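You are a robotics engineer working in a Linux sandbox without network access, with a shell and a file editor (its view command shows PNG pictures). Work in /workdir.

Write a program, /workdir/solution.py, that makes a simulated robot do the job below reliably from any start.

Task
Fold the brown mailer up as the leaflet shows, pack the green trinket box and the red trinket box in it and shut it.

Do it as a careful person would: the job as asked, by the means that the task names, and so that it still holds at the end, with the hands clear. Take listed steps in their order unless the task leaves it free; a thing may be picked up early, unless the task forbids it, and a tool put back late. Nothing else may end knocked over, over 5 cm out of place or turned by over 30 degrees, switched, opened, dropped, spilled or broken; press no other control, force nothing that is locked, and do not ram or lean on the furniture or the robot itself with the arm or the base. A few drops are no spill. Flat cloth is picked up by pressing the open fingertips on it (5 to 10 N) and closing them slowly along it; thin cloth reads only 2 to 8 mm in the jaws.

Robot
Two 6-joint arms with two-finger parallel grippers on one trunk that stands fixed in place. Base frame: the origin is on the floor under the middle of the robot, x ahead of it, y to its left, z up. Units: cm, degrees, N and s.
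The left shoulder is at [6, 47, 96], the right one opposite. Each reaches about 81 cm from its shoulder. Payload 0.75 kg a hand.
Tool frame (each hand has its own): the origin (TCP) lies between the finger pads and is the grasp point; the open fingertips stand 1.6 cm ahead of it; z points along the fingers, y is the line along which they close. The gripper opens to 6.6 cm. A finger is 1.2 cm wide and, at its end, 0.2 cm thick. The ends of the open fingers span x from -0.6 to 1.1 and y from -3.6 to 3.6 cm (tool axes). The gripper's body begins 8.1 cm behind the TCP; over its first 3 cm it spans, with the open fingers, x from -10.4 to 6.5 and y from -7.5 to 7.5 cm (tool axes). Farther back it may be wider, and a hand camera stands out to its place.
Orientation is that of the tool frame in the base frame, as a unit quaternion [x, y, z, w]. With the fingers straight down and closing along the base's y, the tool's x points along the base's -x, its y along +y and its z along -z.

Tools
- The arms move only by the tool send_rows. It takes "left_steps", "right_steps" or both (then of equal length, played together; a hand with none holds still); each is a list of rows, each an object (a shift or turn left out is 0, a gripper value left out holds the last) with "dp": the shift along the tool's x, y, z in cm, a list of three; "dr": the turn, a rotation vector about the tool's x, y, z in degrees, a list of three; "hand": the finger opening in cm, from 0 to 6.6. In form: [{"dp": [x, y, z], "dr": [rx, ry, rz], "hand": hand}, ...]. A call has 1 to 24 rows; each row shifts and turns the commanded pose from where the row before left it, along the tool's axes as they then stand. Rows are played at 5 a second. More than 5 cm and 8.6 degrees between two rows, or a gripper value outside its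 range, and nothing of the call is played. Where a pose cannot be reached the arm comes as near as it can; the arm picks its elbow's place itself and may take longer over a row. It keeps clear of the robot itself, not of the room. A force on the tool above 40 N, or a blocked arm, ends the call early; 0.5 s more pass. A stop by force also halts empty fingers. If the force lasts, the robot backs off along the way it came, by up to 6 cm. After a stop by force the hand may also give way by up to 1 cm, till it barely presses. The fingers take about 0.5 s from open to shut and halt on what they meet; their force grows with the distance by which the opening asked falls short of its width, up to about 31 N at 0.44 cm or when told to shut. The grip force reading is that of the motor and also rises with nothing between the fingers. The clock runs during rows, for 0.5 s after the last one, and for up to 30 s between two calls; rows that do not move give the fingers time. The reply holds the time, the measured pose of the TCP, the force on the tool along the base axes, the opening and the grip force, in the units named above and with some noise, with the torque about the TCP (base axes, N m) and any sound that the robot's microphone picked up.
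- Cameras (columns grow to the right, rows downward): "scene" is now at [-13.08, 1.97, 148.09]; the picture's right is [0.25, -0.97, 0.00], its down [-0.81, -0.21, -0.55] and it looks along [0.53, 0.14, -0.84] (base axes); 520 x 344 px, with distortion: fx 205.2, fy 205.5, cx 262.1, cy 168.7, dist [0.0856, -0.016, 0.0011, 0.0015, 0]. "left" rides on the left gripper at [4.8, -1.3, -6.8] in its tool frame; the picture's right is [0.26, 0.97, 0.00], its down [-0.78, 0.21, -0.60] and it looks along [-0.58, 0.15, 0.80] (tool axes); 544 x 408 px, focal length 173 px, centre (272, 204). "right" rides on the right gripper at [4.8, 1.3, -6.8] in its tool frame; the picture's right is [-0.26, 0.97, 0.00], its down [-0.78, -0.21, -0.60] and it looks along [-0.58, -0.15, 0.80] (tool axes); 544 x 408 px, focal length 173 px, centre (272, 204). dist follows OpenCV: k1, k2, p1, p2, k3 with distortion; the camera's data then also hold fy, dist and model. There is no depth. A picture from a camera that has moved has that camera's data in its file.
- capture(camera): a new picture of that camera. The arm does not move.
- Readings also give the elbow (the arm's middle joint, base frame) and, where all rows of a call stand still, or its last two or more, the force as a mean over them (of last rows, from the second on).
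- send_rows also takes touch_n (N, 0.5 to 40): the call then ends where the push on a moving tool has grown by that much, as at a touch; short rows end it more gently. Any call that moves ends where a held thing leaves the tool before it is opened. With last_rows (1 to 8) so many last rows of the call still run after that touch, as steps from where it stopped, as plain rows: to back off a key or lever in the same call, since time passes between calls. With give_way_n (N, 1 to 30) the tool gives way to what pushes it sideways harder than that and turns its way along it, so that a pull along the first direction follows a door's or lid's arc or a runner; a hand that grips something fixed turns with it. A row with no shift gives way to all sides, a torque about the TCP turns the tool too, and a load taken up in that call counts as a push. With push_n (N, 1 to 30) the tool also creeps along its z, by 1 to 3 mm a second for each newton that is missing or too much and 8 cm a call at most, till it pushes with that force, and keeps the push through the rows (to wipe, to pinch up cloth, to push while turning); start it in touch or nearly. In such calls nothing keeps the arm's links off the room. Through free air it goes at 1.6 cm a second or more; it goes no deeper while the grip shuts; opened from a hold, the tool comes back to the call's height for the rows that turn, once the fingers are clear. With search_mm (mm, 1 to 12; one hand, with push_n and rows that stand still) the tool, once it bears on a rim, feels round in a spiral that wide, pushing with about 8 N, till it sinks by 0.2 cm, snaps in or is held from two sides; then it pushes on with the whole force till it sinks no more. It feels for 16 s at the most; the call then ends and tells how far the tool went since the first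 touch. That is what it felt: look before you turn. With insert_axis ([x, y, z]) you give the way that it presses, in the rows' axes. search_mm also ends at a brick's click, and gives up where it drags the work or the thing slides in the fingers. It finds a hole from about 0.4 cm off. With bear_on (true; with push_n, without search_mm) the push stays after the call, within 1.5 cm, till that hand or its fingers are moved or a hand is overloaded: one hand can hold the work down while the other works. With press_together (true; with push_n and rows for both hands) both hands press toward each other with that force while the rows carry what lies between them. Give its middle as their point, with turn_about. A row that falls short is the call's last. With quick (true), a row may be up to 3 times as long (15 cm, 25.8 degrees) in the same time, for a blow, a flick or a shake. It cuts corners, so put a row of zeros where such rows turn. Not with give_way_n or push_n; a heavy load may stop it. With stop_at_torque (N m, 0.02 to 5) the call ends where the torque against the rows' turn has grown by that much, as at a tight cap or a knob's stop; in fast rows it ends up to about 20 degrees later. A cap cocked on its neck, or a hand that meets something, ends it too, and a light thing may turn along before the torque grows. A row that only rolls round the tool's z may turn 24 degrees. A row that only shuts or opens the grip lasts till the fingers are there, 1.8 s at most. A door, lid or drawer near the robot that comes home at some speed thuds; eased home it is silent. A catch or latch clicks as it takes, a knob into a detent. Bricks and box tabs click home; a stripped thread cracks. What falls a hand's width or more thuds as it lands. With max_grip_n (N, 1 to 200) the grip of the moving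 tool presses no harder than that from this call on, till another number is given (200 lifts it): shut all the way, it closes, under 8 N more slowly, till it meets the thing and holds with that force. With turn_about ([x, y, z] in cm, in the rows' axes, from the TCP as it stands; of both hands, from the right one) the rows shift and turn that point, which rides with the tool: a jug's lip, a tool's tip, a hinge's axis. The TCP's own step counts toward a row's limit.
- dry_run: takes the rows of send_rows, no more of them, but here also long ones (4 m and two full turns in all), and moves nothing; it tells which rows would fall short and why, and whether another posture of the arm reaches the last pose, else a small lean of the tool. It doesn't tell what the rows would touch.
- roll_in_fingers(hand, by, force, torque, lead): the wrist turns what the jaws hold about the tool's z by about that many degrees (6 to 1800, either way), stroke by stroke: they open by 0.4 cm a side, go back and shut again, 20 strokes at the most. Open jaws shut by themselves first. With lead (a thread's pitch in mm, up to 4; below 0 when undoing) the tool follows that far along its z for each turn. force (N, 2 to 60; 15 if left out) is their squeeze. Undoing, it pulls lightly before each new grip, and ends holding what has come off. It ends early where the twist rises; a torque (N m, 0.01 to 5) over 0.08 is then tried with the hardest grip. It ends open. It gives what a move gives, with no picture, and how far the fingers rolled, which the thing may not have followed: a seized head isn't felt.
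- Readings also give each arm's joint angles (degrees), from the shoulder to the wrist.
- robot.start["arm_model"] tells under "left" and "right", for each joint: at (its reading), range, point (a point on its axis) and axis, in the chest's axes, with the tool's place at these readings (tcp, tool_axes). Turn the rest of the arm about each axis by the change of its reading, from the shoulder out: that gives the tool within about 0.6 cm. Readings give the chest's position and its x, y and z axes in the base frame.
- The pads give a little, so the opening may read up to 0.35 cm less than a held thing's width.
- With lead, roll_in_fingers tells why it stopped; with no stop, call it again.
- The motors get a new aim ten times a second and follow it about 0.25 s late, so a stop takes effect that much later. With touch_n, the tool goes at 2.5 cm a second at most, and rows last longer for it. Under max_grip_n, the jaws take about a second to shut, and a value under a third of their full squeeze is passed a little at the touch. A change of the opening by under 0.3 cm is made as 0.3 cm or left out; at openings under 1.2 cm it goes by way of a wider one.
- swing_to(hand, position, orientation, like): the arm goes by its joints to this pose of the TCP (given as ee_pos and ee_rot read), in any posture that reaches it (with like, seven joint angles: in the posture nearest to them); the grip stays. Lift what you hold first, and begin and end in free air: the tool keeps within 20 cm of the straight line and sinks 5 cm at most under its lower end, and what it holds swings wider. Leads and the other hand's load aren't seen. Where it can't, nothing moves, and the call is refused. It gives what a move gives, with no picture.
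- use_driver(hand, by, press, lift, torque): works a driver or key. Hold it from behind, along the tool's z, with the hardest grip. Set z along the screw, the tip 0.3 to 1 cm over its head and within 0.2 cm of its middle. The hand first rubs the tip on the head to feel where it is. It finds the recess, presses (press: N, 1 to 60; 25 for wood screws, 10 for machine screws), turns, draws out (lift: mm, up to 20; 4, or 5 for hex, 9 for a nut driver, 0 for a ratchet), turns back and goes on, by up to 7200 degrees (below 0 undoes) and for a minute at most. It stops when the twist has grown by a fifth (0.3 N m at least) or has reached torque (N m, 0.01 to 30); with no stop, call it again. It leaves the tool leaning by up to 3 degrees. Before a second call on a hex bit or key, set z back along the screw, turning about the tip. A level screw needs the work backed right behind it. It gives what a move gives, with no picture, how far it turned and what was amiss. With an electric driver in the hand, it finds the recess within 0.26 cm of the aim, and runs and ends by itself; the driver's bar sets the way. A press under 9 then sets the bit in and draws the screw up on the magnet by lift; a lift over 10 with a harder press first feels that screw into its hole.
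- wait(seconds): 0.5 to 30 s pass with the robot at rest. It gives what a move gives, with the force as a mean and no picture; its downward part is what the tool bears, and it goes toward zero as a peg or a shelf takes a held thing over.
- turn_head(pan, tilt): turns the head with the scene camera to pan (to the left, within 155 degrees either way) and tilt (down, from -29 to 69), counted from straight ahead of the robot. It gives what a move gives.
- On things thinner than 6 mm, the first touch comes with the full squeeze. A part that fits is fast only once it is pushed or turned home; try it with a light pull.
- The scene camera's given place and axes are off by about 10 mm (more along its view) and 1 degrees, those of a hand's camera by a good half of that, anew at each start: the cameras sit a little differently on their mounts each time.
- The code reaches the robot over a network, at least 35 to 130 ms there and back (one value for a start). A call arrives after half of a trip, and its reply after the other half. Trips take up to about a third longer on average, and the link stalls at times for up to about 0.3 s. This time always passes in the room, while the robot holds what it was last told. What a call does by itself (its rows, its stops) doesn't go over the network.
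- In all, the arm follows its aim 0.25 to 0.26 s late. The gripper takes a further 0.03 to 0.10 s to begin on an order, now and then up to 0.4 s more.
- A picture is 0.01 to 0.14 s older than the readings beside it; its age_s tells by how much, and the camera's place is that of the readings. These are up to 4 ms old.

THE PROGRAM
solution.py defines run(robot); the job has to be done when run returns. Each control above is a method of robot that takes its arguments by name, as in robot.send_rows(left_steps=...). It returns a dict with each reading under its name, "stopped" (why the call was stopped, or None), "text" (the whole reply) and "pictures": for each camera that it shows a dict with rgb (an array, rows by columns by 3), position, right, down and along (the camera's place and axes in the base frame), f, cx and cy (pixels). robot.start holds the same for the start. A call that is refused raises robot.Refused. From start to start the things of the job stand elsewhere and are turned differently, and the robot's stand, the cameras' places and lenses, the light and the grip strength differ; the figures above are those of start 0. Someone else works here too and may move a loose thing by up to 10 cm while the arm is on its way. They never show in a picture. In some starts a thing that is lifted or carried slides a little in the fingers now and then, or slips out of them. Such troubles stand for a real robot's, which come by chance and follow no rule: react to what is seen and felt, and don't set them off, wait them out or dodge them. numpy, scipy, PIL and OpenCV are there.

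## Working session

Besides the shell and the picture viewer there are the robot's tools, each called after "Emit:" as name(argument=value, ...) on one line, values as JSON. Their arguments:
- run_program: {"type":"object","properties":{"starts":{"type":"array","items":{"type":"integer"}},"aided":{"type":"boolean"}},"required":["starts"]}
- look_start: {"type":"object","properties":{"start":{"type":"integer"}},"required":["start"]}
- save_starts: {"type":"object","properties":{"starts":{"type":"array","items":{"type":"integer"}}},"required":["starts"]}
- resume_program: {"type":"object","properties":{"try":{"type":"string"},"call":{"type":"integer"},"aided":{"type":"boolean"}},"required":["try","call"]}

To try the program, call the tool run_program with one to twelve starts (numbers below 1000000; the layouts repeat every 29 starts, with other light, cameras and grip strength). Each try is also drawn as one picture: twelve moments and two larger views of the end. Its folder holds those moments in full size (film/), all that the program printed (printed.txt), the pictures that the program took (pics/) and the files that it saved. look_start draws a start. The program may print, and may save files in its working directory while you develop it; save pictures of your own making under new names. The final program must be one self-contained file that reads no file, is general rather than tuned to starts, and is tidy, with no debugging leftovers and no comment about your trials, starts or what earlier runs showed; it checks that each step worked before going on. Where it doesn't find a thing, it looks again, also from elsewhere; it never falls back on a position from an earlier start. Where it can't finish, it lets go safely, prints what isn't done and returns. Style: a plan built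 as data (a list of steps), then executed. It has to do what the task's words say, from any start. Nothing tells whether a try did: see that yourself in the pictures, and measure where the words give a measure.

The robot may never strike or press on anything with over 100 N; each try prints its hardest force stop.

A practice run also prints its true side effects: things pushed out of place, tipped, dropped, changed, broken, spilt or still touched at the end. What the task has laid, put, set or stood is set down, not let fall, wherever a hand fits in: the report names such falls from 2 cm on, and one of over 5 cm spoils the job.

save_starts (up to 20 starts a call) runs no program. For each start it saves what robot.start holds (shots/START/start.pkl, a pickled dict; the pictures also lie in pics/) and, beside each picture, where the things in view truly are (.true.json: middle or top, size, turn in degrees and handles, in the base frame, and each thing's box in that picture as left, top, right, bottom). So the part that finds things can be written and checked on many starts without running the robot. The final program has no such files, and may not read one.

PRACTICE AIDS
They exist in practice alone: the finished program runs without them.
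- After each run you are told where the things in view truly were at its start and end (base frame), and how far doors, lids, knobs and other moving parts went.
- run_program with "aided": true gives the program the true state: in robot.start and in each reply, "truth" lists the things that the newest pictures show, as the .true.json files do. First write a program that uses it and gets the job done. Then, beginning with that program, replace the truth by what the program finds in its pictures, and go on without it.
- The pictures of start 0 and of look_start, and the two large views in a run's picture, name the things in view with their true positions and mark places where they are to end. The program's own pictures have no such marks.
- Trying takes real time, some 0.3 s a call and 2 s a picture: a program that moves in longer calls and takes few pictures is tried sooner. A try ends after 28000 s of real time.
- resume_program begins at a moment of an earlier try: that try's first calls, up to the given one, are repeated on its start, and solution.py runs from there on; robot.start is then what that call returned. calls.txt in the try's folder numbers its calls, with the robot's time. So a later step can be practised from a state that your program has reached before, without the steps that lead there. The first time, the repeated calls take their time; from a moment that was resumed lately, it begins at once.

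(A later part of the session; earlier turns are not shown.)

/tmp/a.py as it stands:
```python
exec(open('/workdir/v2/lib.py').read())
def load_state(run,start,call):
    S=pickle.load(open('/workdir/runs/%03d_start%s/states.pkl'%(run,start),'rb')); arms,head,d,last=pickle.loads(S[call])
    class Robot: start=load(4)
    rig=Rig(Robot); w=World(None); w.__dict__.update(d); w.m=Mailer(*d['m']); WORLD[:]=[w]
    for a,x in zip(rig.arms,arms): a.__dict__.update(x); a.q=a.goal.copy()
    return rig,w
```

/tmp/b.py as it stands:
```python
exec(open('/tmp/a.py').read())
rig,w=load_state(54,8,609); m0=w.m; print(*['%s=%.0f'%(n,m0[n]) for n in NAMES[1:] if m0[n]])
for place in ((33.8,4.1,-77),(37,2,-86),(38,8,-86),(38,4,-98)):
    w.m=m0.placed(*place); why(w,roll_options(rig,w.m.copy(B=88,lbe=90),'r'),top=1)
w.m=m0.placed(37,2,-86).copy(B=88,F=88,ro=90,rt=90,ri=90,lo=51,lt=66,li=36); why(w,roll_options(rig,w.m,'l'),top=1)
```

```bash
cd /workdir && cat > /tmp/sheet.py <<'E'
import sys,glob
from PIL import Image, ImageDraw
d=sys.argv[1]; out=sys.argv[2]; names=sys.argv[3:]
W,H=400,300; n=len(names); cols=4; rows=(n+cols-1)//cols
S=Image.new('RGB',(W*cols,H*rows))
for i,k in enumerate(names):
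    f=glob.glob(f'{d}/pics/{k}*.png')[0]; im=Image.open(f).convert('RGB').resize((W,H)); ImageDraw.Draw(im).text((4,4),f.split('/')[-1],fill=(255,255,0)); S.paste(im,((i%cols)*W,(i//cols)*H))
S.save(out)
E
python3 /tmp/sheet.py runs/069_start90 /tmp/s.png 007 012 036 058 061 085 088 112 113 115 119 120; cut -c1-150 runs/069_start90/calls.txt | sed -n 45,110p
```

```text
45 91.0 s send_rows
46 91.1 s capture
47 100.7 s send_rows
48 100.7 s capture
49 105.9 s send_rows
50 106.0 s capture
51 110.5 s send_rows
52 110.6 s capture
53 115.6 s send_rows
54 115.7 s capture
55 120.6 s send_rows
56 120.7 s capture
57 125.4 s send_rows
58 125.5 s capture
59 130.4 s send_rows
60 130.5 s capture
61 135.3 s send_rows
62 135.4 s capture
63 140.4 s send_rows
64 140.4 s capture
65 145.4 s send_rows
66 145.5 s capture
67 150.6 s send_rows
68 150.7 s capture
69 154.3 s send_rows
70 154.4 s capture
71 158.7 s send_rows
72 158.8 s capture
73 162.8 s send_rows
74 162.9 s capture
75 167.2 s send_rows
76 167.3 s capture
77 171.4 s send_rows
78 171.4 s capture
79 175.8 s send_rows
80 175.8 s capture
81 180.3 s send_rows
82 180.4 s capture
83 184.4 s send_rows
84 184.4 s capture
85 188.3 s send_rows
86 188.4 s capture
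87 192.4 s send_rows
88 192.5 s capture
89 197.4 s send_rows
90 197.4 s capture
91 199.8 s send_rows
92 202.5 s send_rows
93 202.6 s capture
94 202.7 s capture
95 202.8 s capture
96 215.5 s send_rows
97 218.9 s send_rows
98 218.9 s capture
99 219.1 s capture
100 219.2 s capture
101 234.4 s send_rows
102 235.2 s send_rows
103 237.2 s send_rows
104 237.3 s capture
105 237.4 s capture
106 237.7 s capture
107 250.5 s send_rows
108 254.7 s send_rows
```

View /tmp/s.png

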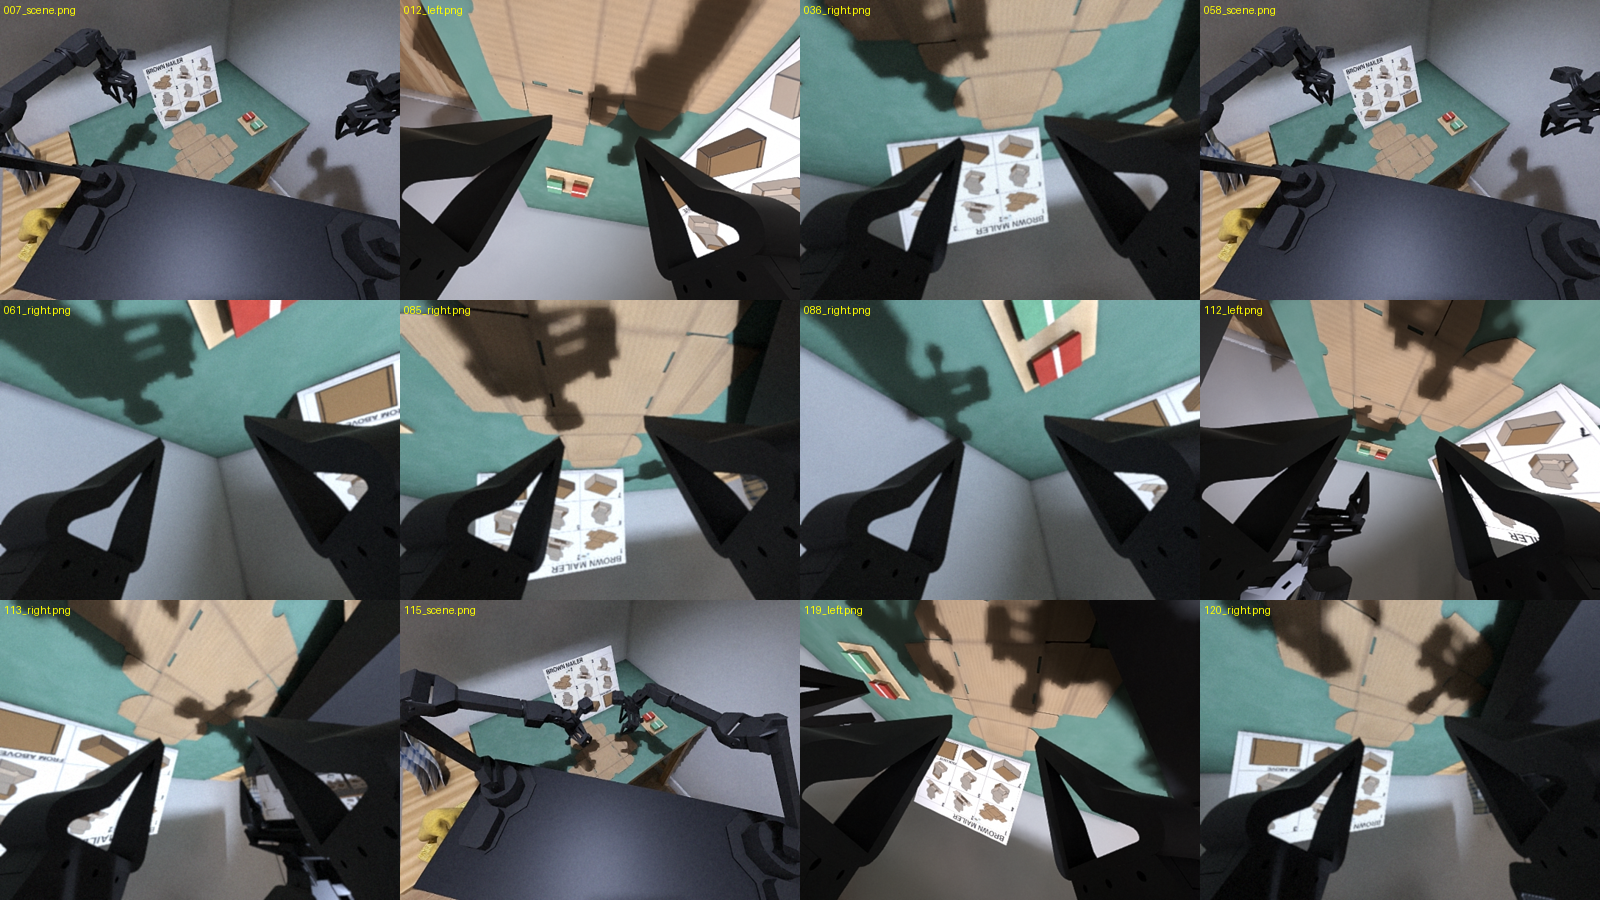

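View /workdir/runs/069_start85/film.png

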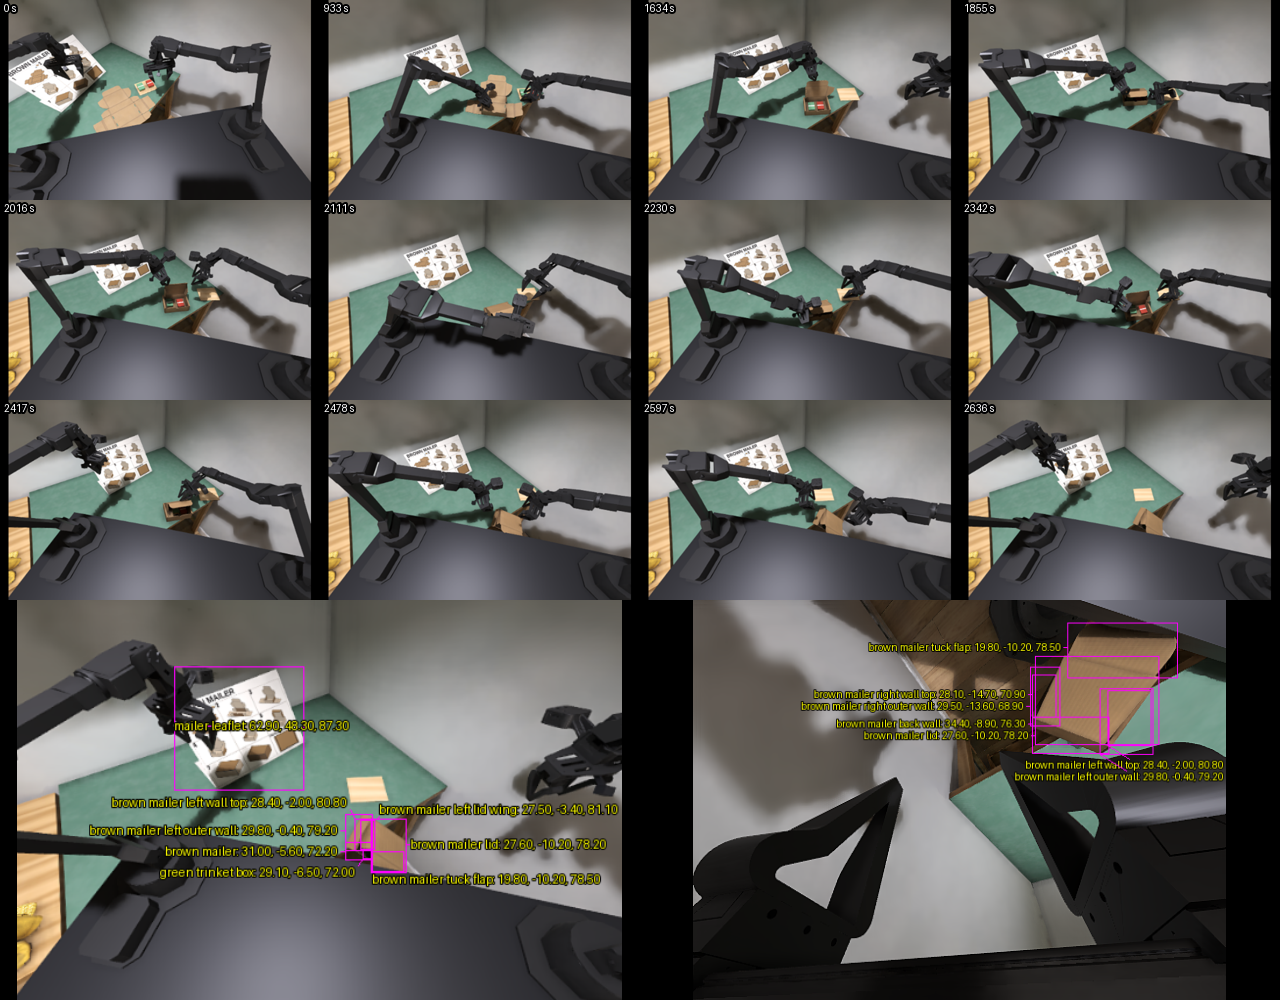

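```bash
cd /workdir && cat v2/rec.py b.py s2.sh; cat fmt/replay.py
```

```text
import pickle, time, traceback, base64, sys
np.set_printoptions(precision=2, suppress=True, linewidth=200)
LOG = []; OUT = []; HEARD = []; WORLD = []; BASE = [0]; LOOKS = []; TRUTH = {}; SEEN = {}; T0 = time.time(); STATES = {}
RESUME = []; STOP = None; STEPS = [999]; OVERRIDE = False; DETAIL = True
def SABOTAGE(rig, a): pass
def log(*a):
    if not OUT: OUT.append(open('out.txt', 'w', buffering=1))
    print(*a, file=OUT[0])
def record(rig, rep):
    HEARD.extend(l for l in rep.get('text', '').split('\n') if any(x in l.lower() for x in ('sound', 'hear', 'click', 'thud')))
    TRUTH.update({t['name']: dict(t, stamp=len(LOG)) for t in rep.get('truth', [])})
    LOG.append(({k: v for k, v in rep.items() if k not in ('text', 'pictures')}, {a.h: (a.q.copy(), getattr(a, 'goal', None)) for a in rig.arms}))
def save_log():
    log('END calls %d real %.0f s cpu %.0f s' % (len(LOG), time.time() - T0, time.process_time())); pickle.dump(LOG, open('log.pkl', 'wb')); pickle.dump(LOOKS, open('looks.pkl', 'wb')); pickle.dump(STATES, open('states.pkl', 'wb'))
SHORT = {'front wall': 'F', 'back wall': 'B', 'lid': 'L', 'tuck flap': 'T'}
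for _s in ('left', 'right'):
    for _n, _a in [('front ear', 'fe'), ('back ear', 'be'), ('outer wall', 'o'), ('wall top', 't'), ('inner wall', 'i'), ('lid wing', 'w')]:
        SHORT[_s + ' ' + _n] = _s[0] + _a
def angles(full=False):
    T = {t['name'].replace('brown mailer', '').strip() or 'floor': t for t in TRUTH.values()}
    new = {SHORT[n]: t['now'] for n, t in sorted(T.items()) if n in SHORT and abs(t['now'] - (0 if full else SEEN.get(SHORT[n], 0))) > (2.4 if full else 1.4)}; SEEN.update(new)
    s = ' '.join('%s=%.0f' % x for x in new.items())
    if 'floor' in T:
        f = T['floor']; x = np.r_[f['centre'][:2], f['yaw'] / 8, f['tilt'] / 8]
        if full or abs(x - SEEN.get('floor', 0)).max() > 0.12: SEEN['floor'] = x; s += ' |%s %.0f' % (fmt(f['centre'][:2]), f['yaw']) + (' t%d' % f['tilt'] if f['tilt'] else '')
    return s
def fmt(v, k=1): return ' '.join('%.*f' % (k, round(x, k) + 0.0) for x in v)
def trace(rig, a, tag='', shoot=False):
    if not DETAIL and not shoot: return
    ACTED[0] = len(LOG)
    m = WORLD[0].m; p, R = a.pose(); g, G = a.pose(a.goal); o = m.pos * [1, 1, 0] + TABLE_Z * UP
    log('    %s %s%d [%s] e[%s] F[%s] o%.1f g%.0f' % (tag, a.h[0], BASE[0] + len(LOG) - 1, fmt((p - o) @ m.R), fmt((p - g) @ m.R * 10, 0), fmt(a.force @ m.R, 0), a.opening, a.squeeze), angles(), *HEARD); HEARD.clear()
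def plain(m): return m.pos.copy(), m.R.copy(), m.ang.copy()
def state_of(rig, w):
    return pickle.dumps(([{k: getattr(a, k) for k in ('zero', 'base', 'tip', 'cam_p', 'cam_R', 'sag', 'side', 'load', 'goal', 'planted', 'cmd')} for a in rig.arms], rig.head, dict(w.__dict__, m=plain(w.m)), [plain(x) for x in LAST]))
def checkpoint(rig, w): STATES[BASE[0] + len(LOG) - 1] = state_of(rig, w)
def resumed(robot):
    if RESUME: robot.start = robot.wait(seconds=0.5)
def restore(rig, w):
    WORLD[:] = [w]
    if not RESUME: return False
    states = [(c, pickle.loads(base64.b64decode(x))) for c, x in RESUME]
    call, (arms, rig.head, d, last) = min(states, key=lambda s: sum(abs(x['goal'] - a.q).sum() for a, x in zip(rig.arms, s[1][0])))
    BASE[0] = call + 1; w.__dict__.update(d); w.m = Mailer(*d['m']); LAST[:] = [Mailer(*x) for x in last]; w.tries.clear()
    for a, x in zip(rig.arms, arms): a.__dict__.update(x)
    rig.picture('scene')
    return True
def stop_here(step, w):
    STEPS[0] -= 1
    return STEPS[0] <= 0 or STOP and STOP in step.what and step.done(w)
def pack_view(v):
    return dict(png=cv2.imencode('.png', v.rgb)[1], f=v.f, c=v.c, dist=v.dist, eye=v.eye.copy(), axes=v.axes.copy(), info=v.info, hidden=cv2.imencode('.png', v.hidden)[1], h=v.arm and v.arm.h)
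def unpack_view(d):
    v = View(dict(rgb=cv2.imdecode(d['png'], 1), f=d['f'][0], fy=d['f'][1], cx=d['c'][0] + 0.5, cy=d['c'][1] + 0.5, dist=d['dist']), d['eye'], d['axes']); v.info = d['info']; v.hidden = cv2.imdecode(d['hidden'], 0); v.arm = d['h']; v.classify()
    return v
LAST = []; ACTED = [0]
def truth_prior(w, since):
    fresh = [t for t in TRUTH.values() if t['stamp'] >= since]; base = LAST[0].copy() if LAST else w.m.copy(); base.ang = w.m.ang.copy()
    t = true_mailer(fresh, base); m = (LAST[1] if LAST else w.m).copy(); m.ang = t.ang.copy()
    if LAST: m.pos = m.pos + m.R @ LAST[0].R.T @ (t.pos - LAST[0].pos); m.R = t.R @ LAST[0].R.T @ m.R
    return t, m, [SHORT[n] for n in (x['name'].replace('brown mailer', '').strip() for x in fresh) if n in SHORT]
def watched(rig, w, views, doubt, kind, work):
    entry = dict(kind=kind, call=BASE[0] + len(LOG) - 1, views=[pack_view(v) for v in views], m=plain(w.m), doubt=doubt, truth=dict(TRUTH), things=dict(w.things), packed=set(w.packed), edge=w.edge); LOOKS.append(entry)
    before = w.m; ok = work(); entry['got'] = entry['best'] = plain(w.m)
    if kind == 'still': return ok
    if not TRUTH:
        log('  =>' if kind == 'look' else '    glance', *['%s=%.0f' % (n, w.m[n]) for n in NAMES[1:] if (abs(w.m[n]) > 3 if kind == 'look' else abs(w.m[n] - before[n]) > 3)], '|%s %.0f' % (fmt(w.m.pos[:2]), w.m.yaw), [int(v.support) for v in views]); return ok
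    t, prior, fresh = truth_prior(w, ACTED[0] + 2 if kind == 'look' else len(LOG) - 5); d = w.m.ang - prior.ang; off = np.r_[(w.m.pos - prior.pos)[:2], w.m.yaw - prior.yaw]; entry['fresh'] = fresh
    wrong = abs(d).max() > 12 or abs(off * [1, 1, 0.25]).max() > 0.8; support = [int(v.support) for v in views]
    if wrong and OVERRIDE:
        m = fit(prior, views, {'*': 1.5})[0]; m.ang = (m.ang + prior.ang) / 2; w.m = Mailer(m.pos, Rz(m.yaw), m.ang); ok = True
    entry['best'] = w.m.pos.copy(), w.m.R.copy(), prior.ang
    if kind == 'look' and abs(off * [1, 1, 0.25]).max() < 0.8: LAST[:] = t, w.m.copy()
    log('  =>' if kind == 'look' else '    glance', angles(kind == 'look'), '| fit', fmt(off), support, *['%s%+.0f' % (n, x) for n, x in zip(NAMES, d) if abs(x) > 3], 'WRONG' * int(wrong))
    return ok
def against_truth(w, name, c, yaw):
    t = TRUTH.get(name + ' trinket box')
    if not t: return '[%s] %.0f' % (fmt(c), yaw)
    if not LAST: return '[%s] %.0f true [%s] %.0f' % (fmt(c), yaw, fmt(t['centre']), t['yaw'])
    A = LAST[1].R @ LAST[0].R.T; e = LAST[1].pos + A @ (np.array(t['centre']) - LAST[0].pos); e[2] = t['centre'][2]
    return 'err [%s] %.0f in mailer [%s] %.0f tilt %s' % (fmt(c - e), (yaw - t['yaw'] - yaw_of(A) + 90) % 180 - 90, fmt((e - w.m.pos) @ w.m.R), (t['yaw'] + yaw_of(A) - w.m.yaw + 90) % 180 - 90, t.get('tilt'))
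def keep_view(w, v): LOOKS.append(dict(kind='trinket', call=BASE[0] + len(LOG) - 1, views=[pack_view(v)], m=plain(w.m), truth=dict(TRUTH), things=dict(w.things)))
def overlay(v, m, k=2):
    im = cv2.resize(v.rgb, None, fx=k, fy=k, interpolation=cv2.INTER_CUBIC)
    ix, u, n, behind = outline(v, m.frames())
    for p, bh in zip(u, behind): cv2.circle(im, tuple(np.round((p + .5) * k - .5).astype(int).tolist()), 1, (0, 0, 255) if bh else (255, 0, 0), -1)
    return im
def true_mailer(truth, m=None):
    T = {t['name'].replace('brown mailer', '').strip() or 'floor': t for t in truth}
    m = Mailer([0, 0, 0], np.eye(3)) if m is None else m.copy()
    if 'floor' in T: m.pos = np.r_[T['floor']['centre'][:2], TABLE_Z + THICK / 2]; m.R = Rz(T['floor']['yaw'])
    for n, t in T.items():
        if n in SHORT: m[SHORT[n]] = t['now']
    if 'floor' in T and T['floor']['tilt'] == 0:
        fl = [(np.array(t['centre'][:2]), n) for n, t in T.items() if n in SHORT and not np.any(abs(m.ang[LINEAGE[IDX[SHORT[n]]]]) > 1)]
        if len(fl) > 3:
            CEN = dict(F=(0, -8.3), B=(0, 8.3), L=(0, 16.44), T=(0, 24.2), rfe=(10.46, -8.17), rbe=(10.46, 8.17), ro=(11, 0), rt=(13.98, 0), ri=(16.9, 0), rw=(9.13, 16.55))
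            CEN.update({'l' + k[1:]: (-x, y) for k, (x, y) in list(CEN.items()) if k[0] == 'r'})
            A = np.array([complex(*CEN[SHORT[n]]) for p, n in fl] + [0]); B = np.array([complex(*p) for p, n in fl] + [complex(*m.pos[:2])])
            r = ((B - B.mean()) * np.conj(A - A.mean())).sum(); r /= abs(r); c = B.mean() - r * A.mean()
            m.pos[:2] = c.real, c.imag; m.R = Rz(np.degrees(np.angle(r)))
    return m
def describe(w, s):
    m = w.m; k = s.marks[1]; h = s.hold
    log('  plan', s.arm.h, 'cost %.1f gap %.2f z[%s] x[%s]' % (s.cost, s.gap, fmt(k.R[:, 2] @ m.R), fmt(k.R[:, 0] @ m.R)), 'hold [%s] z[%s]' % (fmt((h.marks[-1].p - m.pos) @ m.R), fmt(h.marks[-1].R[:, 2] @ m.R)) if h else '')
def why(w, options, other=None, top=3):
    out = []; fails = {}
    for cost, a, make, counted in options:
        marks = make(); qs = joints_for(a, marks)
        if not qs:
            for i, k in enumerate(marks):
                q = a.solve(k.p, k.R); bad = 'far' if q is None else ','.join('q%d' % j for j in range(6) if not LIMITS[j, 0] <= q[j] <= LIMITS[j, 1])
                if bad: fails[a.h[0] + str(i) + bad] = fails.get(a.h[0] + str(i) + bad, 0) + 1; break
            continue
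        P = [Posture(a, q, k.opening) for k, q in zip(marks, qs)]
        G = [(g, i, n) for i, (k, p) in enumerate(zip(marks, P)) for n, g in zip(['table', 'card', 'forearm'] + list(w.things), w.gaps(p, cloud_of(k.m), k.touch))] + [(p.apart(other), i, 'other') for i, (k, p) in enumerate(zip(marks, P)) if other and not k.alone]
        g, i, n = min(G)
        if n == 'card':
            k = marks[i]; X, own = cloud_of(k.m); f, b = hand_gaps((X - k.p) @ k.R, k.opening); f = np.where([NAMES[j] in k.touch for j in own], 9, f - 0.4); b = b - 0.7
            n = ('finger-' + NAMES[own[f.argmin()]]) if f.min() < b.min() else 'body-' + NAMES[own[b.argmin()]]
        out.append((-min(g, 0.3) * 10 + cost - counted + max(map(strain, qs)), '%s c%.1f s%.1f gap %.2f mark %d %s z[%s] x[%s] last z[%s]' % (a.h, cost - counted, max(map(strain, qs)), g, i, n, fmt(marks[1].R[:, 2] @ w.m.R), fmt(marks[1].R[:, 0] @ w.m.R), fmt(marks[-1].R[:, 2] @ w.m.R))))
    log('  ', len(out), 'reachable;', str(fails)[:100])
    for _, s in sorted(out)[:top]: log('   ', s)
# usage: b.py [RUN:CALL ...] [stop=text] [extra=file] [detail=0] [steps=n]     RUN like 049_start4 or 49/4
import sys,pickle,base64,glob,py_compile
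args=[a for a in sys.argv[1:] if '=' not in a]; kw=dict(a.split('=',1) for a in sys.argv[1:] if '=' in a)
src=''.join(open(f'/workdir/v2/{f}.py').read() for f in open('/workdir/v2/PARTS').read().split())
for a in args:
    run,c=a.split(':'); run='%03d_start%s'%(int(run.split('/')[0]),run.split('/')[1]) if '/' in run else run
    S=pickle.load(open(f'/workdir/runs/{run}/states.pkl','rb')); call=max(k for k in S if k<=int(c)); src+='RESUME.append((%d, %r))\n'%(call,base64.b64encode(S[call])); print('resume',run,'at call',call)
if 'stop' in kw: src+='STOP = %r\n'%kw['stop']
if 'steps' in kw: src+='STEPS = [%s]\n'%kw['steps']
if 'detail' in kw: src+='DETAIL = %s\n'%kw['detail']
if 'extra' in kw: src+=open('/workdir/v2/'+kw['extra']).read()
open('/workdir/solution.py','w').write(src); py_compile.compile('/workdir/solution.py',doraise=True)
#!/bin/bash
# terse summary: steps (count) and troubles
for d in /workdir/runs/$1*; do echo "--- $(basename $d)"; python3 - $d <<'PY'
import sys,re
out=[];last=None
for l in open(sys.argv[1]+'/out.txt'):
    l=re.sub(' +',' ',l.strip())
    if l.startswith('##'):
        a=l.split(); key=''.join(x[0] for x in a[1:-1] if x not in('the','a'))[:5]
        out.append('%s@%s'%(a[1]+'-'+key[1:],a[-1]) if key!=last else '+'+a[-1]); last=key
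    elif re.match('TROUBLE|NOROOM|GIVE|MOVED|HELD|\w*Error',l): out.append('{%s}'%l.replace('TROUBLE ','').replace('there is ','')[:48])
    elif l.startswith('END'): out.append(l)
    elif l.startswith('place') and not out[-1].endswith('P'): out[-1]+='P'
    elif 'WRONG' in l: out.append('<%s>'%l.split('fit')[1].replace('WRONG','').strip()[:60])
print(' '.join(out))
PY
done
import sys, pickle, json, glob, re, os, numpy as np
from PIL import Image
prog, run, out = sys.argv[1:4]; d = '/workdir/runs/' + run
LOG = [x[0] for x in pickle.load(open(d + '/log.pkl', 'rb'))]; kinds = [None] + [l.split()[-1] for l in open(d + '/calls.txt')]
clicks = {int(re.search(r' [lr](\d+) \[', l)[1]): l.count('click') for l in open(d + '/out.txt') if 'click' in l and 'heard' in l}
files = sorted(glob.glob(d + '/pics/*.json'), key=lambda f: int(os.path.basename(f).split('_')[0])); shots = {0: files[:3], **{i: [f] for i, f in zip([i for i, k in enumerate(kinds) if k == 'capture'], files[3:])}}
class Diverged(BaseException): pass
def reply(i):
    pics = {}
    for f in shots.get(i, []): pics[f[:-5].split('_')[-1]] = dict(json.load(open(f)), rgb=np.array(Image.open(f[:-5] + '.png').convert('RGB')))
    return dict(LOG[i], pictures=pics, text='heard ' + 'click ' * clicks.get(i, 0))
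class Robot:
    class Refused(Exception): pass
    def __init__(s): s.start = reply(0); s.calls = []; s.at = 0
    def __getattr__(s, name):
        def call(**kw):
            s.calls.append((name, kw))
            if len(s.calls) > 1500: raise Diverged('too long')
            if name == 'capture':
                later = [i for i in shots if i > s.at and shots[i][0].endswith(kw['camera'] + '.json')]
                if not later: raise Diverged('no picture left')
                s.at = later[0]
            elif s.at + 1 < len(LOG) and kinds[s.at + 1] != 'capture': s.at += 1
            return reply(s.at)
        return call
os.makedirs('/tmp/replay', exist_ok=True); os.chdir('/tmp/replay'); ns = {'__name__': 'solution'}; exec(compile(open(prog).read(), prog, 'exec'), ns); robot = Robot()
try: ns['run'](robot)
except Diverged as e: print('diverged', e)
print(prog, run, len(robot.calls), 'calls of', len(kinds) - 1); pickle.dump(robot.calls, open(out, 'wb'))
```

```bash
cd /workdir && cat > /tmp/idx.py <<'E'
import sys,glob,os
d=sys.argv[1]
L=[l.split() for l in open(d+'/calls.txt')]
caps=[(int(l[0]),float(l[1])) for l in L if l[-1]=='capture']
files=sorted(glob.glob(d+'/pics/*.png'),key=lambda f:int(os.path.basename(f).split('_')[0]))[3:]
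print(len(caps),len(files))
print(' '.join('%s@%d(%ds)'%(os.path.basename(f).split('_')[0],c,t) for (c,t),f in zip(caps,files) if 'scene' in f))
E
python3 /tmp/idx.py runs/069_start85; cat v2/steps.py v2/lid.py v2/shift.py
```

```text
321 321
007@6(8s) 057@44(91s) 069@54(109s) 076@60(116s) 097@79(140s) 103@84(156s) 128@106(190s) 135@112(208s) 142@119(213s) 170@145(250s) 175@150(259s) 182@157(265s) 206@179(304s) 212@185(319s) 220@193(325s) 253@224(374s) 256@227(382s) 263@234(387s) 287@257(421s) 293@263(431s) 301@271(437s) 330@299(473s) 334@303(482s) 340@309(486s) 374@342(531s) 381@349(547s) 388@356(552s) 417@384(595s) 423@389(631s) 438@404(648s) 446@411(687s) 453@418(692s) 475@440(726s) 478@443(740s) 490@455(749s) 519@483(789s) 524@488(808s) 535@499(817s) 563@527(859s) 568@532(872s) 575@539(877s) 600@564(915s) 603@567(927s) 610@574(932s) 630@594(963s) 633@597(975s) 650@614(991s) 692@655(1052s) 699@662(1066s) 710@673(1082s) 715@678(1101s) 727@690(1111s) 750@713(1158s) 755@718(1173s) 762@725(1178s) 785@748(1218s) 787@750(1224s) 794@757(1230s) 815@778(1265s) 820@783(1278s) 826@789(1282s) 849@812(1319s) 854@817(1333s) 860@823(1336s) 897@860(1393s) 900@863(1401s) 911@874(1412s) 919@882(1446s) 948@911(1488s) 955@918(1504s) 982@945(1545s) 987@950(1560s) 998@961(1569s) 1023@986(1613s) 1028@991(1633s) 1039@1002(1642s) 1065@1028(1682s) 1071@1034(1695s) 1095@1058(1723s) 1102@1065(1743s) 1123@1086(1784s) 1128@1091(1796s) 1143@1106(1807s) 1149@1112(1811s) 1166@1129(1830s) 1173@1136(1851s) 1179@1142(1854s) 1207@1170(1896s) 1214@1177(1919s) 1226@1189(1928s) 1232@1195(1931s) 1249@1212(1951s) 1254@1217(1966s) 1262@1225(1971s) 1292@1255(2016s) 1296@1259(2037s) 1312@1275(2049s) 1318@1281(2053s) 1335@1298(2073s) 1339@1302(2081s) 1346@1309(2088s) 1352@1315(2103s) 1359@1322(2111s) 1361@1324(2123s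) 1368@1331(2130s) 1371@1334(2143s) 1378@1341(2149s) 1384@1347(2171s) 1391@1354(2192s) 1409@1372(2222s) 1414@1377(2230s) 1421@1384(2234s) 1453@1416(2279s) 1459@1422(2307s) 1482@1445(2342s) 1487@1450(2354s) 1507@1470(2389s) 1514@1477(2405s) 1530@1493(2417s) 1536@1499(2420s) 1554@1517(2446s) 1558@1521(2466s) 1567@1530(2478s) 1571@1534(2495s) 1582@1545(2506s) 1587@1550(2520s) 1592@1555(2540s) 1600@1563(2569s) 1616@1579(2597s) 1622@1585(2607s) 1627@1590(2621s)

Step = collections.namedtuple('Step', 'what stage plan action subject result done')
def side_steps(side, word, stage):
    flap = side + 'o', side + 't', side + 'i'; shape = lambda *angles, **more: dict(zip(flap, angles), **more)
    return [Step('lift the %s side flap off the table' % word, stage, plan_lift, lift, (flap[2], 82), shape(5, 20, 4), lambda w: not lying(w.m, flap[2]) or rolled_in(w.m, side)),
            Step('raise the %s outer wall' % word, stage, plan_lift, lift, (flap[2], 82), shape(35, 30, 5), lambda w: w.m[flap[0]] > 27),
            Step('roll the %s inner wall over the ears' % word, stage, plan_roll, roll_side, (side,), shape(90, 90, 90, F=89, B=88), lambda w: rolled_in(w.m, side)),
            Step('press the %s wall home' % word, stage, plan_seat, seat, (side,), shape(90, 90, 90), lambda w: seated(w, side))]
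def ear_step(ear, words, **more):
    return Step('fold the %s ear in' % words, 'walls', plan_ear, fold_ear, (ear,), {ear: 90, **more}, lambda w: w.m[ear] > (74 if ear[1] == 'f' else 79) or w.m[ear[0] + 'o'] > 24)
def wing_step(wing, word):
    return Step('fold the %s lid wing' % word, 'lid', plan_wing, fold_wing, (wing,), {wing: 89}, lambda w: w.m[wing] > 80 or w.m['L'] > 68)
BOARD_BACK = Step('put the board back', 'lid', None, put_back, (), {}, board_is_back)
PLAN = [Step('draw the board aside', None, None, park, (), {}, lambda w: w.parked or w.tries['draw the board aside'] > 2),
        Step('lift the front wall off the table', 'blank', plan_lift, lift, ('F', 162), dict(F=13), lambda w: not lying(w.m, 'F')),
        Step('raise the front wall', 'blank', plan_lift, lift, ('F', 162), dict(F=85, lfe=-36, rfe=-36), lambda w: w.m['F'] > 62),
        Step('lift a back ear as a handle', 'blank', plan_lift, lift, ('lbe', 172), dict(lbe=13), lambda w: not lying(w.m, 'lbe') or w.m['B'] > 15),
        Step('crease that ear', 'blank', plan_lift, lift, ('lbe', 172), dict(lbe=88), lambda w: w.m['lbe'] > 72 or w.m['B'] > 15),
        Step('raise the back wall', 'blank', plan_back, raise_back, (), dict(B=45), lambda w: w.m['B'] > 36 or w.m['rbe'] > 45),
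        ear_step('rbe', 'right back', B=35), ear_step('rfe', 'right front', F=85), ear_step('lfe', 'left front', F=85),
        *side_steps('r', 'right', 'walls'), ear_step('lbe', 'left back'), *side_steps('l', 'left', 'box'),
        *[Step('pack the %s trinket box' % which, 'lid', None, pack, (), {}, lambda w, n=n: len(w.packed - w.fallen) >= n) for n, which in ((1, 'first'), (2, 'second'))],
        Step('make room for the lid', 'lid', plan_nudge, nudge, (), {}, lambda w: lid_has_room(w) or w.tries['make room for the lid'] > 4),
        wing_step('lw', 'left'), wing_step('rw', 'right'),
        Step('fold the tuck flap', 'lid', plan_tuck, fold_tuck, (), dict(T=36), lambda w: w.m['T'] > 22 or w.m['L'] > 68),
        Step('open the lid again', 'lid', plan_open, open_lid, (), dict(L=2, T=50), lambda w: not 14 < w.m['L'] <= 68),
        Step('tuck the lid in', 'lid', plan_lid, shut_lid, (), dict(L=90, T=89), lambda w: w.m['L'] > 68),
        Step('press the lid shut', 'lid', plan_press, press_lid, (), dict(L=91, T=89), lambda w: w.lid_down and w.m['L'] > 79),
        BOARD_BACK]

def wing_options(rig, m, wing):
    shapes = [m.copy(**{wing: t}) for t in angles_to(m[wing], 172, 18)]
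    turns = [(lean / 100, lambda R, shape, lean=lean: rot(lean * ramp(shape[wing], 0, 170) * np.cross(shape.axes(wing)[:, 2], UP)) @ R) for lean in (18, 32)]
    return round_options(rig, m, wing, (hand_of(wing) * 10.6, 18.9), shapes, turns, (0, 14, 28, 42))
def lid_holds(a, m, cloud, spots):
    """The jaws reach over the tuck flap, take the upright lid and press it down."""
    def make(x, R):
        p = m.at('L', x, 20.6)
        return [Mark(p - 7.5 * R[:, 2], R, 2.6, m, alone=True), Mark(p, R, 2.6, m, ('L', 'T'), alone=True), Mark(p, R, 0.3, cloud, ('L', 'T'))]
    for (cost, x), side, flip in itertools.product(spots, (0, 15, -15, 28, -28, 40, -40), (1, -1)):
        yield option(cost + (side / 40) ** 2, a, make, x, m.axes('L') @ rot([0, 0, side]) @ frame([0, -1, 0], y=[0, 0, flip]))
def plan_wing(rig, w, wing):
    spots = [(0.08 * x, -hand_of(wing) * x) for x in (0, 2, 4)]
    return choose_pair(rig, w, wing_options(rig, w.m, wing), lambda a, stroke: lid_holds(a, w.m, joined([k.m for k in stroke.marks]), spots))
def fold_wing(rig, w, stroke, wing): push_round(rig, w, stroke, wing, lambda m: wing_options(rig, m, wing), 12)

def flap_options(rig, m, shapes, load, opening):
    """The jaws take the tuck flap and lead it through these shapes. load(number of the shape, grip point, point on the crease) is how they bear on it."""
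    def make(x, side, flip):
        marks = []
        for i, shape in enumerate(shapes):
            R = shape.axes('T') @ rot([0, 0, side]) @ frame([0, -1, 0], y=[0, 0, flip]); p = shape.at('T', x, 23.9)
            marks.append(Mark(p, R, 0.3, shape, ('T',), load(i, p, shape.at('T', x, 21.91))))
        first, last = marks[0], marks[-1]
        return [Mark(first.p - 5 * first.R[:, 2], first.R, opening, m), Mark(first.p, first.R, opening, m, ('T',)), *marks, Mark(last.p - 5 * last.R[:, 2], last.R, 2.6, last.m)]
    return [option(0.1 * abs(x) + (side / 50) ** 2, a, make, x, side, flip)
            for a, x, side, flip in itertools.product(rig.arms, (0, 3, -3), (0, 10, -10, 20, -20, 35, -35, 50, -50, 60, -60, 75, -75), (1, -1))]
TUCK_BEND = (0, 0), (5, 11), (8, 24), (8, 39), (8, 54), (8, 69), (8, 82), (6, 62), (3, 42)
def plan_tuck(rig, w):
    """The jaws bend the tuck flap of the upright lid forward, and bear down so that the box stays."""
    m = w.m; shapes = [m.copy(L=max(lid, m['L']), T=max(flap, m['T'])) for lid, flap in TUCK_BEND]
    def load(i, p, crease):
        shape, rest = shapes[i], m if i < 7 else m.copy(T=38); lid, flap = (moment(n, shape[n], rest[n]) for n in 'LT')
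        _, y, z = (crease - shape.at('L', 0, 10.94)) @ m.R; down = 8 * ramp(shape['L'], 60, 5); force = m.R @ [0, (flap - lid - down * y) / z, -down]
        return wrench(force, moment=(flap - np.cross(p - crease, force) @ m.R[:, 0]) * m.R[:, 0])
    return choose(w, flap_options(rig, m, shapes, load, 2.6))
def fold_tuck(rig, w, stroke):
    a = stroke.arm; begin(rig, w, stroke); take(rig, a, stroke.marks[1]); trace(rig, a, 'grip', True)
    follow(rig, a, gripping(stroke.marks[2:-1]), 0); release(rig, a, 2.6, 5.5)
def opening_options(rig, m):
    flattest = max(m['T'] - 25, min(m['T'], 75 - m['L']))
    shapes = [m.copy(L=lid, T=min(m['T'], flattest + m['L'] - lid)) for lid in (*np.linspace(m['L'], -12, math.ceil(m['L'] / 10) + 2), 2)]
    def load(i, p, crease): return wrench(-shapes[i].axes('L')[:, 2] * moment('L', m['L'] - shapes[i]['L'], 0) / 10.97 * (i < len(shapes) - 1), crease - p)
    return flap_options(rig, m, shapes, load, 2.6 + (m['T'] - flattest) / 10)
def plan_open(rig, w):
    """The jaws draw a lid that has missed the box upright again by its tuck flap, while the other hand holds the box down."""
    return choose_pair(rig, w, opening_options(rig, w.m), box_holds(w.m))
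def open_lid(rig, w, stroke):
    a, b = stroke.arm, stroke.hold.arm; hold_down(rig, w, stroke.hold, 14); marks = beside(rig, w, stroke, lambda m: opening_options(rig, m))
    take(rig, a, marks[1]); follow(rig, a, gripping(marks[2:-1]), 2, holder=b); release(rig, a, 2.6, 5.5); let_go(rig, stroke.hold)

SPAN = 3.2
BENDING = (8, 46), (12, 56), (14, 68), (15, 80), (15, 92), (15, 103)
LOWERING = (17, 114), (27, 114), (37, 114), (46, 114), (54, 114), (61, 114), (67, 114), (72, 113)
PRESSING = (72, 102, 26, 4.6), (73, 100, 12, 5.6), (75, 98, 0, 6.2), (83, 94, 0, 6.2), (91, 89, 0, 6.2)
def fingertip_mark(shape, panel, y, R, opening, finger, force):
    return Mark(bearing(shape, panel, 0, y, R, opening, finger), R, opening, shape, ('L', 'T', 'F'), wrench(force, R[:, 1] * finger * opening / 2))
def squeezing_mark(shape, attitude):
    """The jaws hold the corner between the lid and its tuck flap, and bear straight down on it."""
    flap, lid = shape.at('T', 0, 21.91 + SPAN, -THICK / 2), shape.at('L', 0, 21.91 - SPAN, -THICK / 2); middle = (flap + lid) / 2
    tilt = shape.R @ rot([shape['L'] + shape['T'] / 2 - 90, 0, 0]); down = min(6.0, 23 / ((shape.at('L', 0, 10.94) - middle) @ shape.R[:, 1]))
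    return Mark(middle - lowest(attitude, 0) * tilt[:, 2], tilt @ attitude, np.linalg.norm(flap - lid) - 0.3, shape, ('L', 'T', 'F'), -down * UP)
def plan_lid(rig, w):
    """The open jaws straddle the tuck flap's crease. The front finger bends the flap under, and the jaws carry it down inside the front wall.
    Then the rear finger presses the lid home."""
    m = w.m; bending = [m] + [m.copy(L=max(lid, m['L'] + lid / 4), T=flap) for lid, flap in BENDING if flap > m['T'] + 4]; lowest_lid = bending[-1]['L'] + 2
    lowering = [m.copy(L=max(lid, lowest_lid), T=flap) for lid, flap in LOWERING]
    def make(side, flip, first):
        attitude = rot([0, side, 0]) @ frame(-UP, y=[0, flip, 0]); tilted = lambda tilt: m.R @ rot([tilt, 0, 0]) @ attitude
        marks = [fingertip_mark(shape, 'T', 21.91 + SPAN, tilted(max(first, shape['L'] - 30)), 4.6, -flip, bending_force(m, shape, 'LT', shape.at('T', 0, 21.91 + SPAN), softness=0.05)) for shape in bending]
        marks += [squeezing_mark(shape, attitude) for shape in lowering]
        marks += [fingertip_mark(m.copy(L=lid, T=flap), 'L', 21.91 - SPAN, tilted(tilt), opening, flip, -4 * UP) for lid, flap, tilt, opening in PRESSING]
        start, R = marks[0].p + m.axes('T') @ [0, 0, -0.8], marks[0].R
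        return [Mark(start - 3 * R[:, 2], R, 4.6, m), Mark(start, R, 4.6, m, ('T',)), *marks]
    return choose(w, [option((side / 40) ** 2 + (first + 15) / 20, a, make, side, flip, first)
                      for a, side, flip, first in itertools.product(rig.arms, (0, 10, -10, 20, -20, 30, -30, 40, -40), (1, -1), (-15, -8))])
def check_corner(rig, w, mark, marks):
    """See that the jaws hold the corner as at this mark. Fit the marks that are left to where the box lies now, and tighten them if the flap is bent too little."""
    before = w.m; w.m = before.copy(L=mark.m['L'], T=mark.m['T']); glance(rig, w, L=6, T=12); turn = w.m.R @ before.R.T; log('    seen L %.0f T %.0f' % (w.m['L'], w.m['T']))
    if w.m['T'] < 92: raise Slipped('the tuck flap has left the jaws')
    for k in marks: k.p, k.R = w.m.pos + turn @ (k.p - before.pos), turn @ k.R
    for k in marks[:-len(PRESSING)]: k.opening -= 0.047 * max(0, 115 - w.m['T'])
def feel_lid(w, stroke):
    """Note whether the fingers that press on the lid are level with the box's top."""
    w.lid_down = abs(stroke.arm.pose()[0][2] - stroke.marks[-1].p[2]) < 0.6
def shut_lid(rig, w, stroke):
    a, marks = stroke.arm, stroke.marks; gripped, last = len(marks) - len(LOWERING) - len(PRESSING), marks[-1]
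    begin(rig, w, stroke); rig.move(a, [marks[1]], speed=1.5); rig.settle(a); follow(rig, a, marks[2:gripped + 1], 1.5, max_grip_n=200)
    for first, end in ((gripped + 1, gripped + 4), (gripped + 4, len(marks))):
        check_corner(rig, w, marks[first - 1], marks[first:]); follow(rig, a, marks[first:end], 2.0, slack=1.4)
    rig.move(a, [pushing(last, 3 * last.load)], speed=0.4); trace(rig, a, 'press', True); feel_lid(w, stroke); withdraw(rig, a, 4 * UP)
def plan_press(rig, w):
    m, shut = w.m, w.m.copy(L=91, T=89)
    def make(R):
        return [Mark(bearing(m, 'L', 0, 19, R) + 3 * UP, R, 0, m), Mark(bearing(shut, 'L', 0, 19, R), R, 0, shut, ('L', 'T'))]
    efforts = [(lean, a, R, reach_cost(a, m.at('L', 0, 19), R)) for a in rig.arms for lean, R in attitudes((0, 14), 90)]
    return choose(w, [option(lean / 20, a, make, R, counted=effort) for lean, a, R, effort in efforts if effort < 3])
def press_lid(rig, w, stroke):
    """The shut fingers press the lid down near its front edge."""
    hold_down(rig, w, stroke, 10); trace(rig, stroke.arm, 'pressed', True); feel_lid(w, stroke); let_go(rig, stroke)

def clearance(w, m):
    """How far the mailer is from the other things, and its floor from hanging over the table's edge. Once its walls stand, it also leaves the board's own place free."""
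    X = cloud_of(m)[0]; point, normal = w.edge; floor = rectangle(m.pos, m.yaw, 8.3, 5.6)
    boxes = [box for name, box in w.things.items() if name != 'platform' and name not in w.packed]
    if w.board_home and all(rolled_in(m, side) for side in 'lr'): boxes.append((*w.board_home[:2], BOARD - [1.5, 1.5, 0]))
    return min(((floor - point) @ normal).min() + 1.5, *(box_gap((X - centre) @ axes, half).min() for centre, axes, half in boxes))
def slide_path(w, goal):
    """Places from the mailer's own to the goal (x, y, yaw) that are clear of other things, or None."""
    m = w.m; start = np.r_[m.pos[:2], m.yaw]; first = clearance(w, m)
    for bulge in sorted(itertools.product((0, -3, 3, -6), (0, -3, 3, 6), (0, -15, 15)), key=lambda b: np.linalg.norm(b * np.array([1, 1, 0.25]))):
        length = np.linalg.norm((abs(goal - start) + 2 * np.abs(bulge)) * [1, 1, 0.25]); steps = np.linspace(0, 1, math.ceil(length / 2.2) + 1)
        path = [m.placed(*(start + (goal - start) * t + 4 * t * (1 - t) * np.array(bulge))) for t in steps]
        if all(clearance(w, place) > min(0.9, first - 0.3 + t * length / 8) for place, t in zip(path[1:], steps[1:])): return path
    return None

DRAG_SPOTS = {'left': ((-5, 0), (-5, 8.3), (-11, 0), (0, 15), (-5, -8.3), (-5, 18)), 'right': ((6, -3), (11, 0), (10.5, -8.2), (16.5, -2), (5, -8.5), (6, 8.3))}
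def drag_options(a, path):
    """The fingertips bear on the flat blank, or on the top of a finished side wall."""
    side = a.h[0]; walled = rolled_in(path[0], side); touch = [n for n in NAMES if n[0] == side and n[1] != 'w'] if walled else (*NAMES, 'table')
    spots = [(hand_of(side) * 8.05, y, 5.55) for y in (0, -2, -3.5)] if walled else [(x, y, THICK / 2) for x, y in DRAG_SPOTS[a.h]]
    def make(spot, axes):
        marks = [Mark(place.at('floor', *spot) - lowest(axes(place), 0) * UP, axes(place), 0, place, touch) for place in path]
        return [Mark(marks[0].p + 3 * UP, marks[0].R, 0, path[0])] + marks
    for spot, (lean, R) in itertools.product(spots, attitudes((0, 14, 28), 180) if walled else attitudes((0, 14, 28, 40), 90)):
        axes = lambda place, R=R: place.R @ R if walled else R
        effort = max(reach_cost(a, place.at('floor', *spot), axes(place)) for place in (path[0], path[-1]))
        if effort < 3: yield option((lean / 35) ** 2 + 0.05 * max(0, 12 - math.hypot(*spot)), a, make, spot, axes, counted=effort)
def drag(rig, w, path):
    """A fingertip of each hand presses on the mailer and slides it."""
    stroke = choose_pair(rig, w, drag_options(rig.right, path), lambda a, stroke: drag_options(a, path), in_step=True); describe(w, stroke); pair = stroke, stroke.hold; force, level = 8.0, {}
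    for own in pair:
        a, k = own.arm, own.marks[1]; (begin if own is stroke else approach)(rig, w, own)
        rig.move(a, [(k.p + 0.7 * UP, k.R)], speed=1.0); rig.move(a, [(k.p, k.R, None, -5 * UP)], speed=0.4); bear_down(rig, a, force); level[a] = a.pose()[0][2] + 0.05
    for i in range(2, len(stroke.marks)):
        plans = {}
        for own in pair:
            a, k = own.arm, own.marks[i]; a.planted = False; step = k.p - own.marks[i - 1].p
            plans[a] = rig.rows(a, [(np.r_[k.p[:2], min(a.pose()[0][2], level[a])], k.R, None, force * (0.5 * step / max(np.linalg.norm(step), 0.5) - UP))], 0.7)
        n = max(map(len, plans.values())); rig.play({a: stretched(rows, n) for a, rows in plans.items()}); trace(rig, rig.left, 'drag'); trace(rig, rig.right, 'drag', True)
    for own in pair: withdraw(rig, own.arm, 4 * UP)
def carry(rig, w, path):
    """One hand takes the mailer by its front wall and slides it."""
    def make(x, side, flip):
        marks = [Mark(place.at('F', x, -9.0), place.axes('F') @ rot([0, 0, side]) @ frame([0, 1, 0], y=[0, 0, flip]), 3.0, place, ('F',)) for place in path]
        first, last = marks[0], marks[-1]
        return [Mark(first.p - 4.5 * first.R[:, 2], first.R, 3.0, path[0]), *marks, Mark(last.p - 4.5 * last.R[:, 2], last.R, 3.0, path[-1])]
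    spots = (-2.4, 2.4) if any(rolled_in(w.m, side) for side in 'lr') else (-2.4, 2.4, -5, 5)
    stroke = choose(w, [option(abs(x) / 10 + (side / 30) ** 2, a, make, x, side, flip) for a, x, side, flip in itertools.product(rig.arms, spots, (0, 20, -20, 35, -35), (1, -1))])
    a, marks = stroke.arm, stroke.marks; describe(w, stroke); begin(rig, w, stroke); take(rig, a, marks[1]); trace(rig, a, 'grip')
    rig.move(a, [(k.p + 0.15 * UP, k.R) for k in marks[2:-1]], speed=1.2, turn=3); rig.move(a, [(marks[-2].p, marks[-2].R)]); rig.settle(a, 0.2, 2); trace(rig, a, 'carried', True); release(rig, a, 3.0, 5)
def slide(rig, w, path):
    """Slide the mailer along the path, as far as the hands get in one go."""
    means = (carry, drag) if all(rolled_in(w.m, side) for side in 'lr') else (carry,) if w.m['F'] > 55 else (drag,)
    for part, by in itertools.product((path, path[:len(path) // 2 + 1], path[:3]), means):
        with contextlib.suppress(NoRoom):
            by(rig, w, part); w.m, w.things = part[-1], w.having(part[-1]).things; return
    raise Trouble('the mailer cannot be slid')

HOMES = {'blank': (40, 10, -75), 'walls': (36.5, 2, -86), 'box': (37, 2, -86), 'lid': (36, 3, -80)}
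PLACES = np.array(list(itertools.product(np.arange(28.5, 45, 1.5), np.arange(-2.5, 23, 1.5), np.arange(-104, -34, 6))))
def remoteness(place, other): return np.linalg.norm((np.asarray(place) - other) * [1.2, 1, 0.2], axis=-1)
def shapes_before(m, steps):
    """The mailer's shape as each of the steps will find it."""
    return list(itertools.accumulate(steps[:-1], lambda shape, step: shape.copy(**step.result), initial=m))
def hardship(rig, w, steps, m):
    """How hard the steps are with the mailer lying so: the worst cost, and much more for each one from the first that can't be done."""
    worst = 0.0
    for i, (step, shape) in enumerate(zip(steps, shapes_before(m, steps))):
        try: worst = max(worst, step.plan(rig, w.having(shape), *step.subject).cost) if step.plan else worst
        except NoRoom: return worst + 20 * (len(steps) - i)
    return worst
def better_place(rig, w, steps):
    """The way to a place where the hands can do these steps, or None if the mailer may as well stay."""
    lowest_shape = w.m.copy(B=17) if 17 < w.m['B'] < 60 else w.m; here = np.r_[w.m.pos[:2], w.m.yaw]
    best, path, tried = hardship(rig, w, steps, w.m) - 0.5 + 10 * (clearance(w, lowest_shape) < 0.3), None, [here]; log('  here %.1f' % best)
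    for place in PLACES[np.argsort(remoteness(PLACES, HOMES[steps[0].stage]) + 0.1 * remoteness(PLACES, here))]:
        if best < 4.2 + 0.35 * len(tried) or len(tried) > 12: break
        if remoteness(tried, place).min() < 2.2 or clearance(w, lowest_shape.placed(*place)) < 1.2: continue
        way = slide_path(w, place); tried.append(place); cost = hardship(rig, w, steps, way[-1]) if way else np.inf; log('  place', fmt(place), '%.1f' % cost)
        if cost < best: best, path = cost, way
    return path
```

```bash
cd /workdir && python3 /tmp/sheet.py runs/069_start85 /tmp/s.png 1028 1071 1102 1128 1173 1214 1254 1296 1339 1361 1414 1459 1487 1514 1558 1571; python3 b.py steps=1; cp solution.py /tmp/dev_steps1.py
```

```text
(no output)
```

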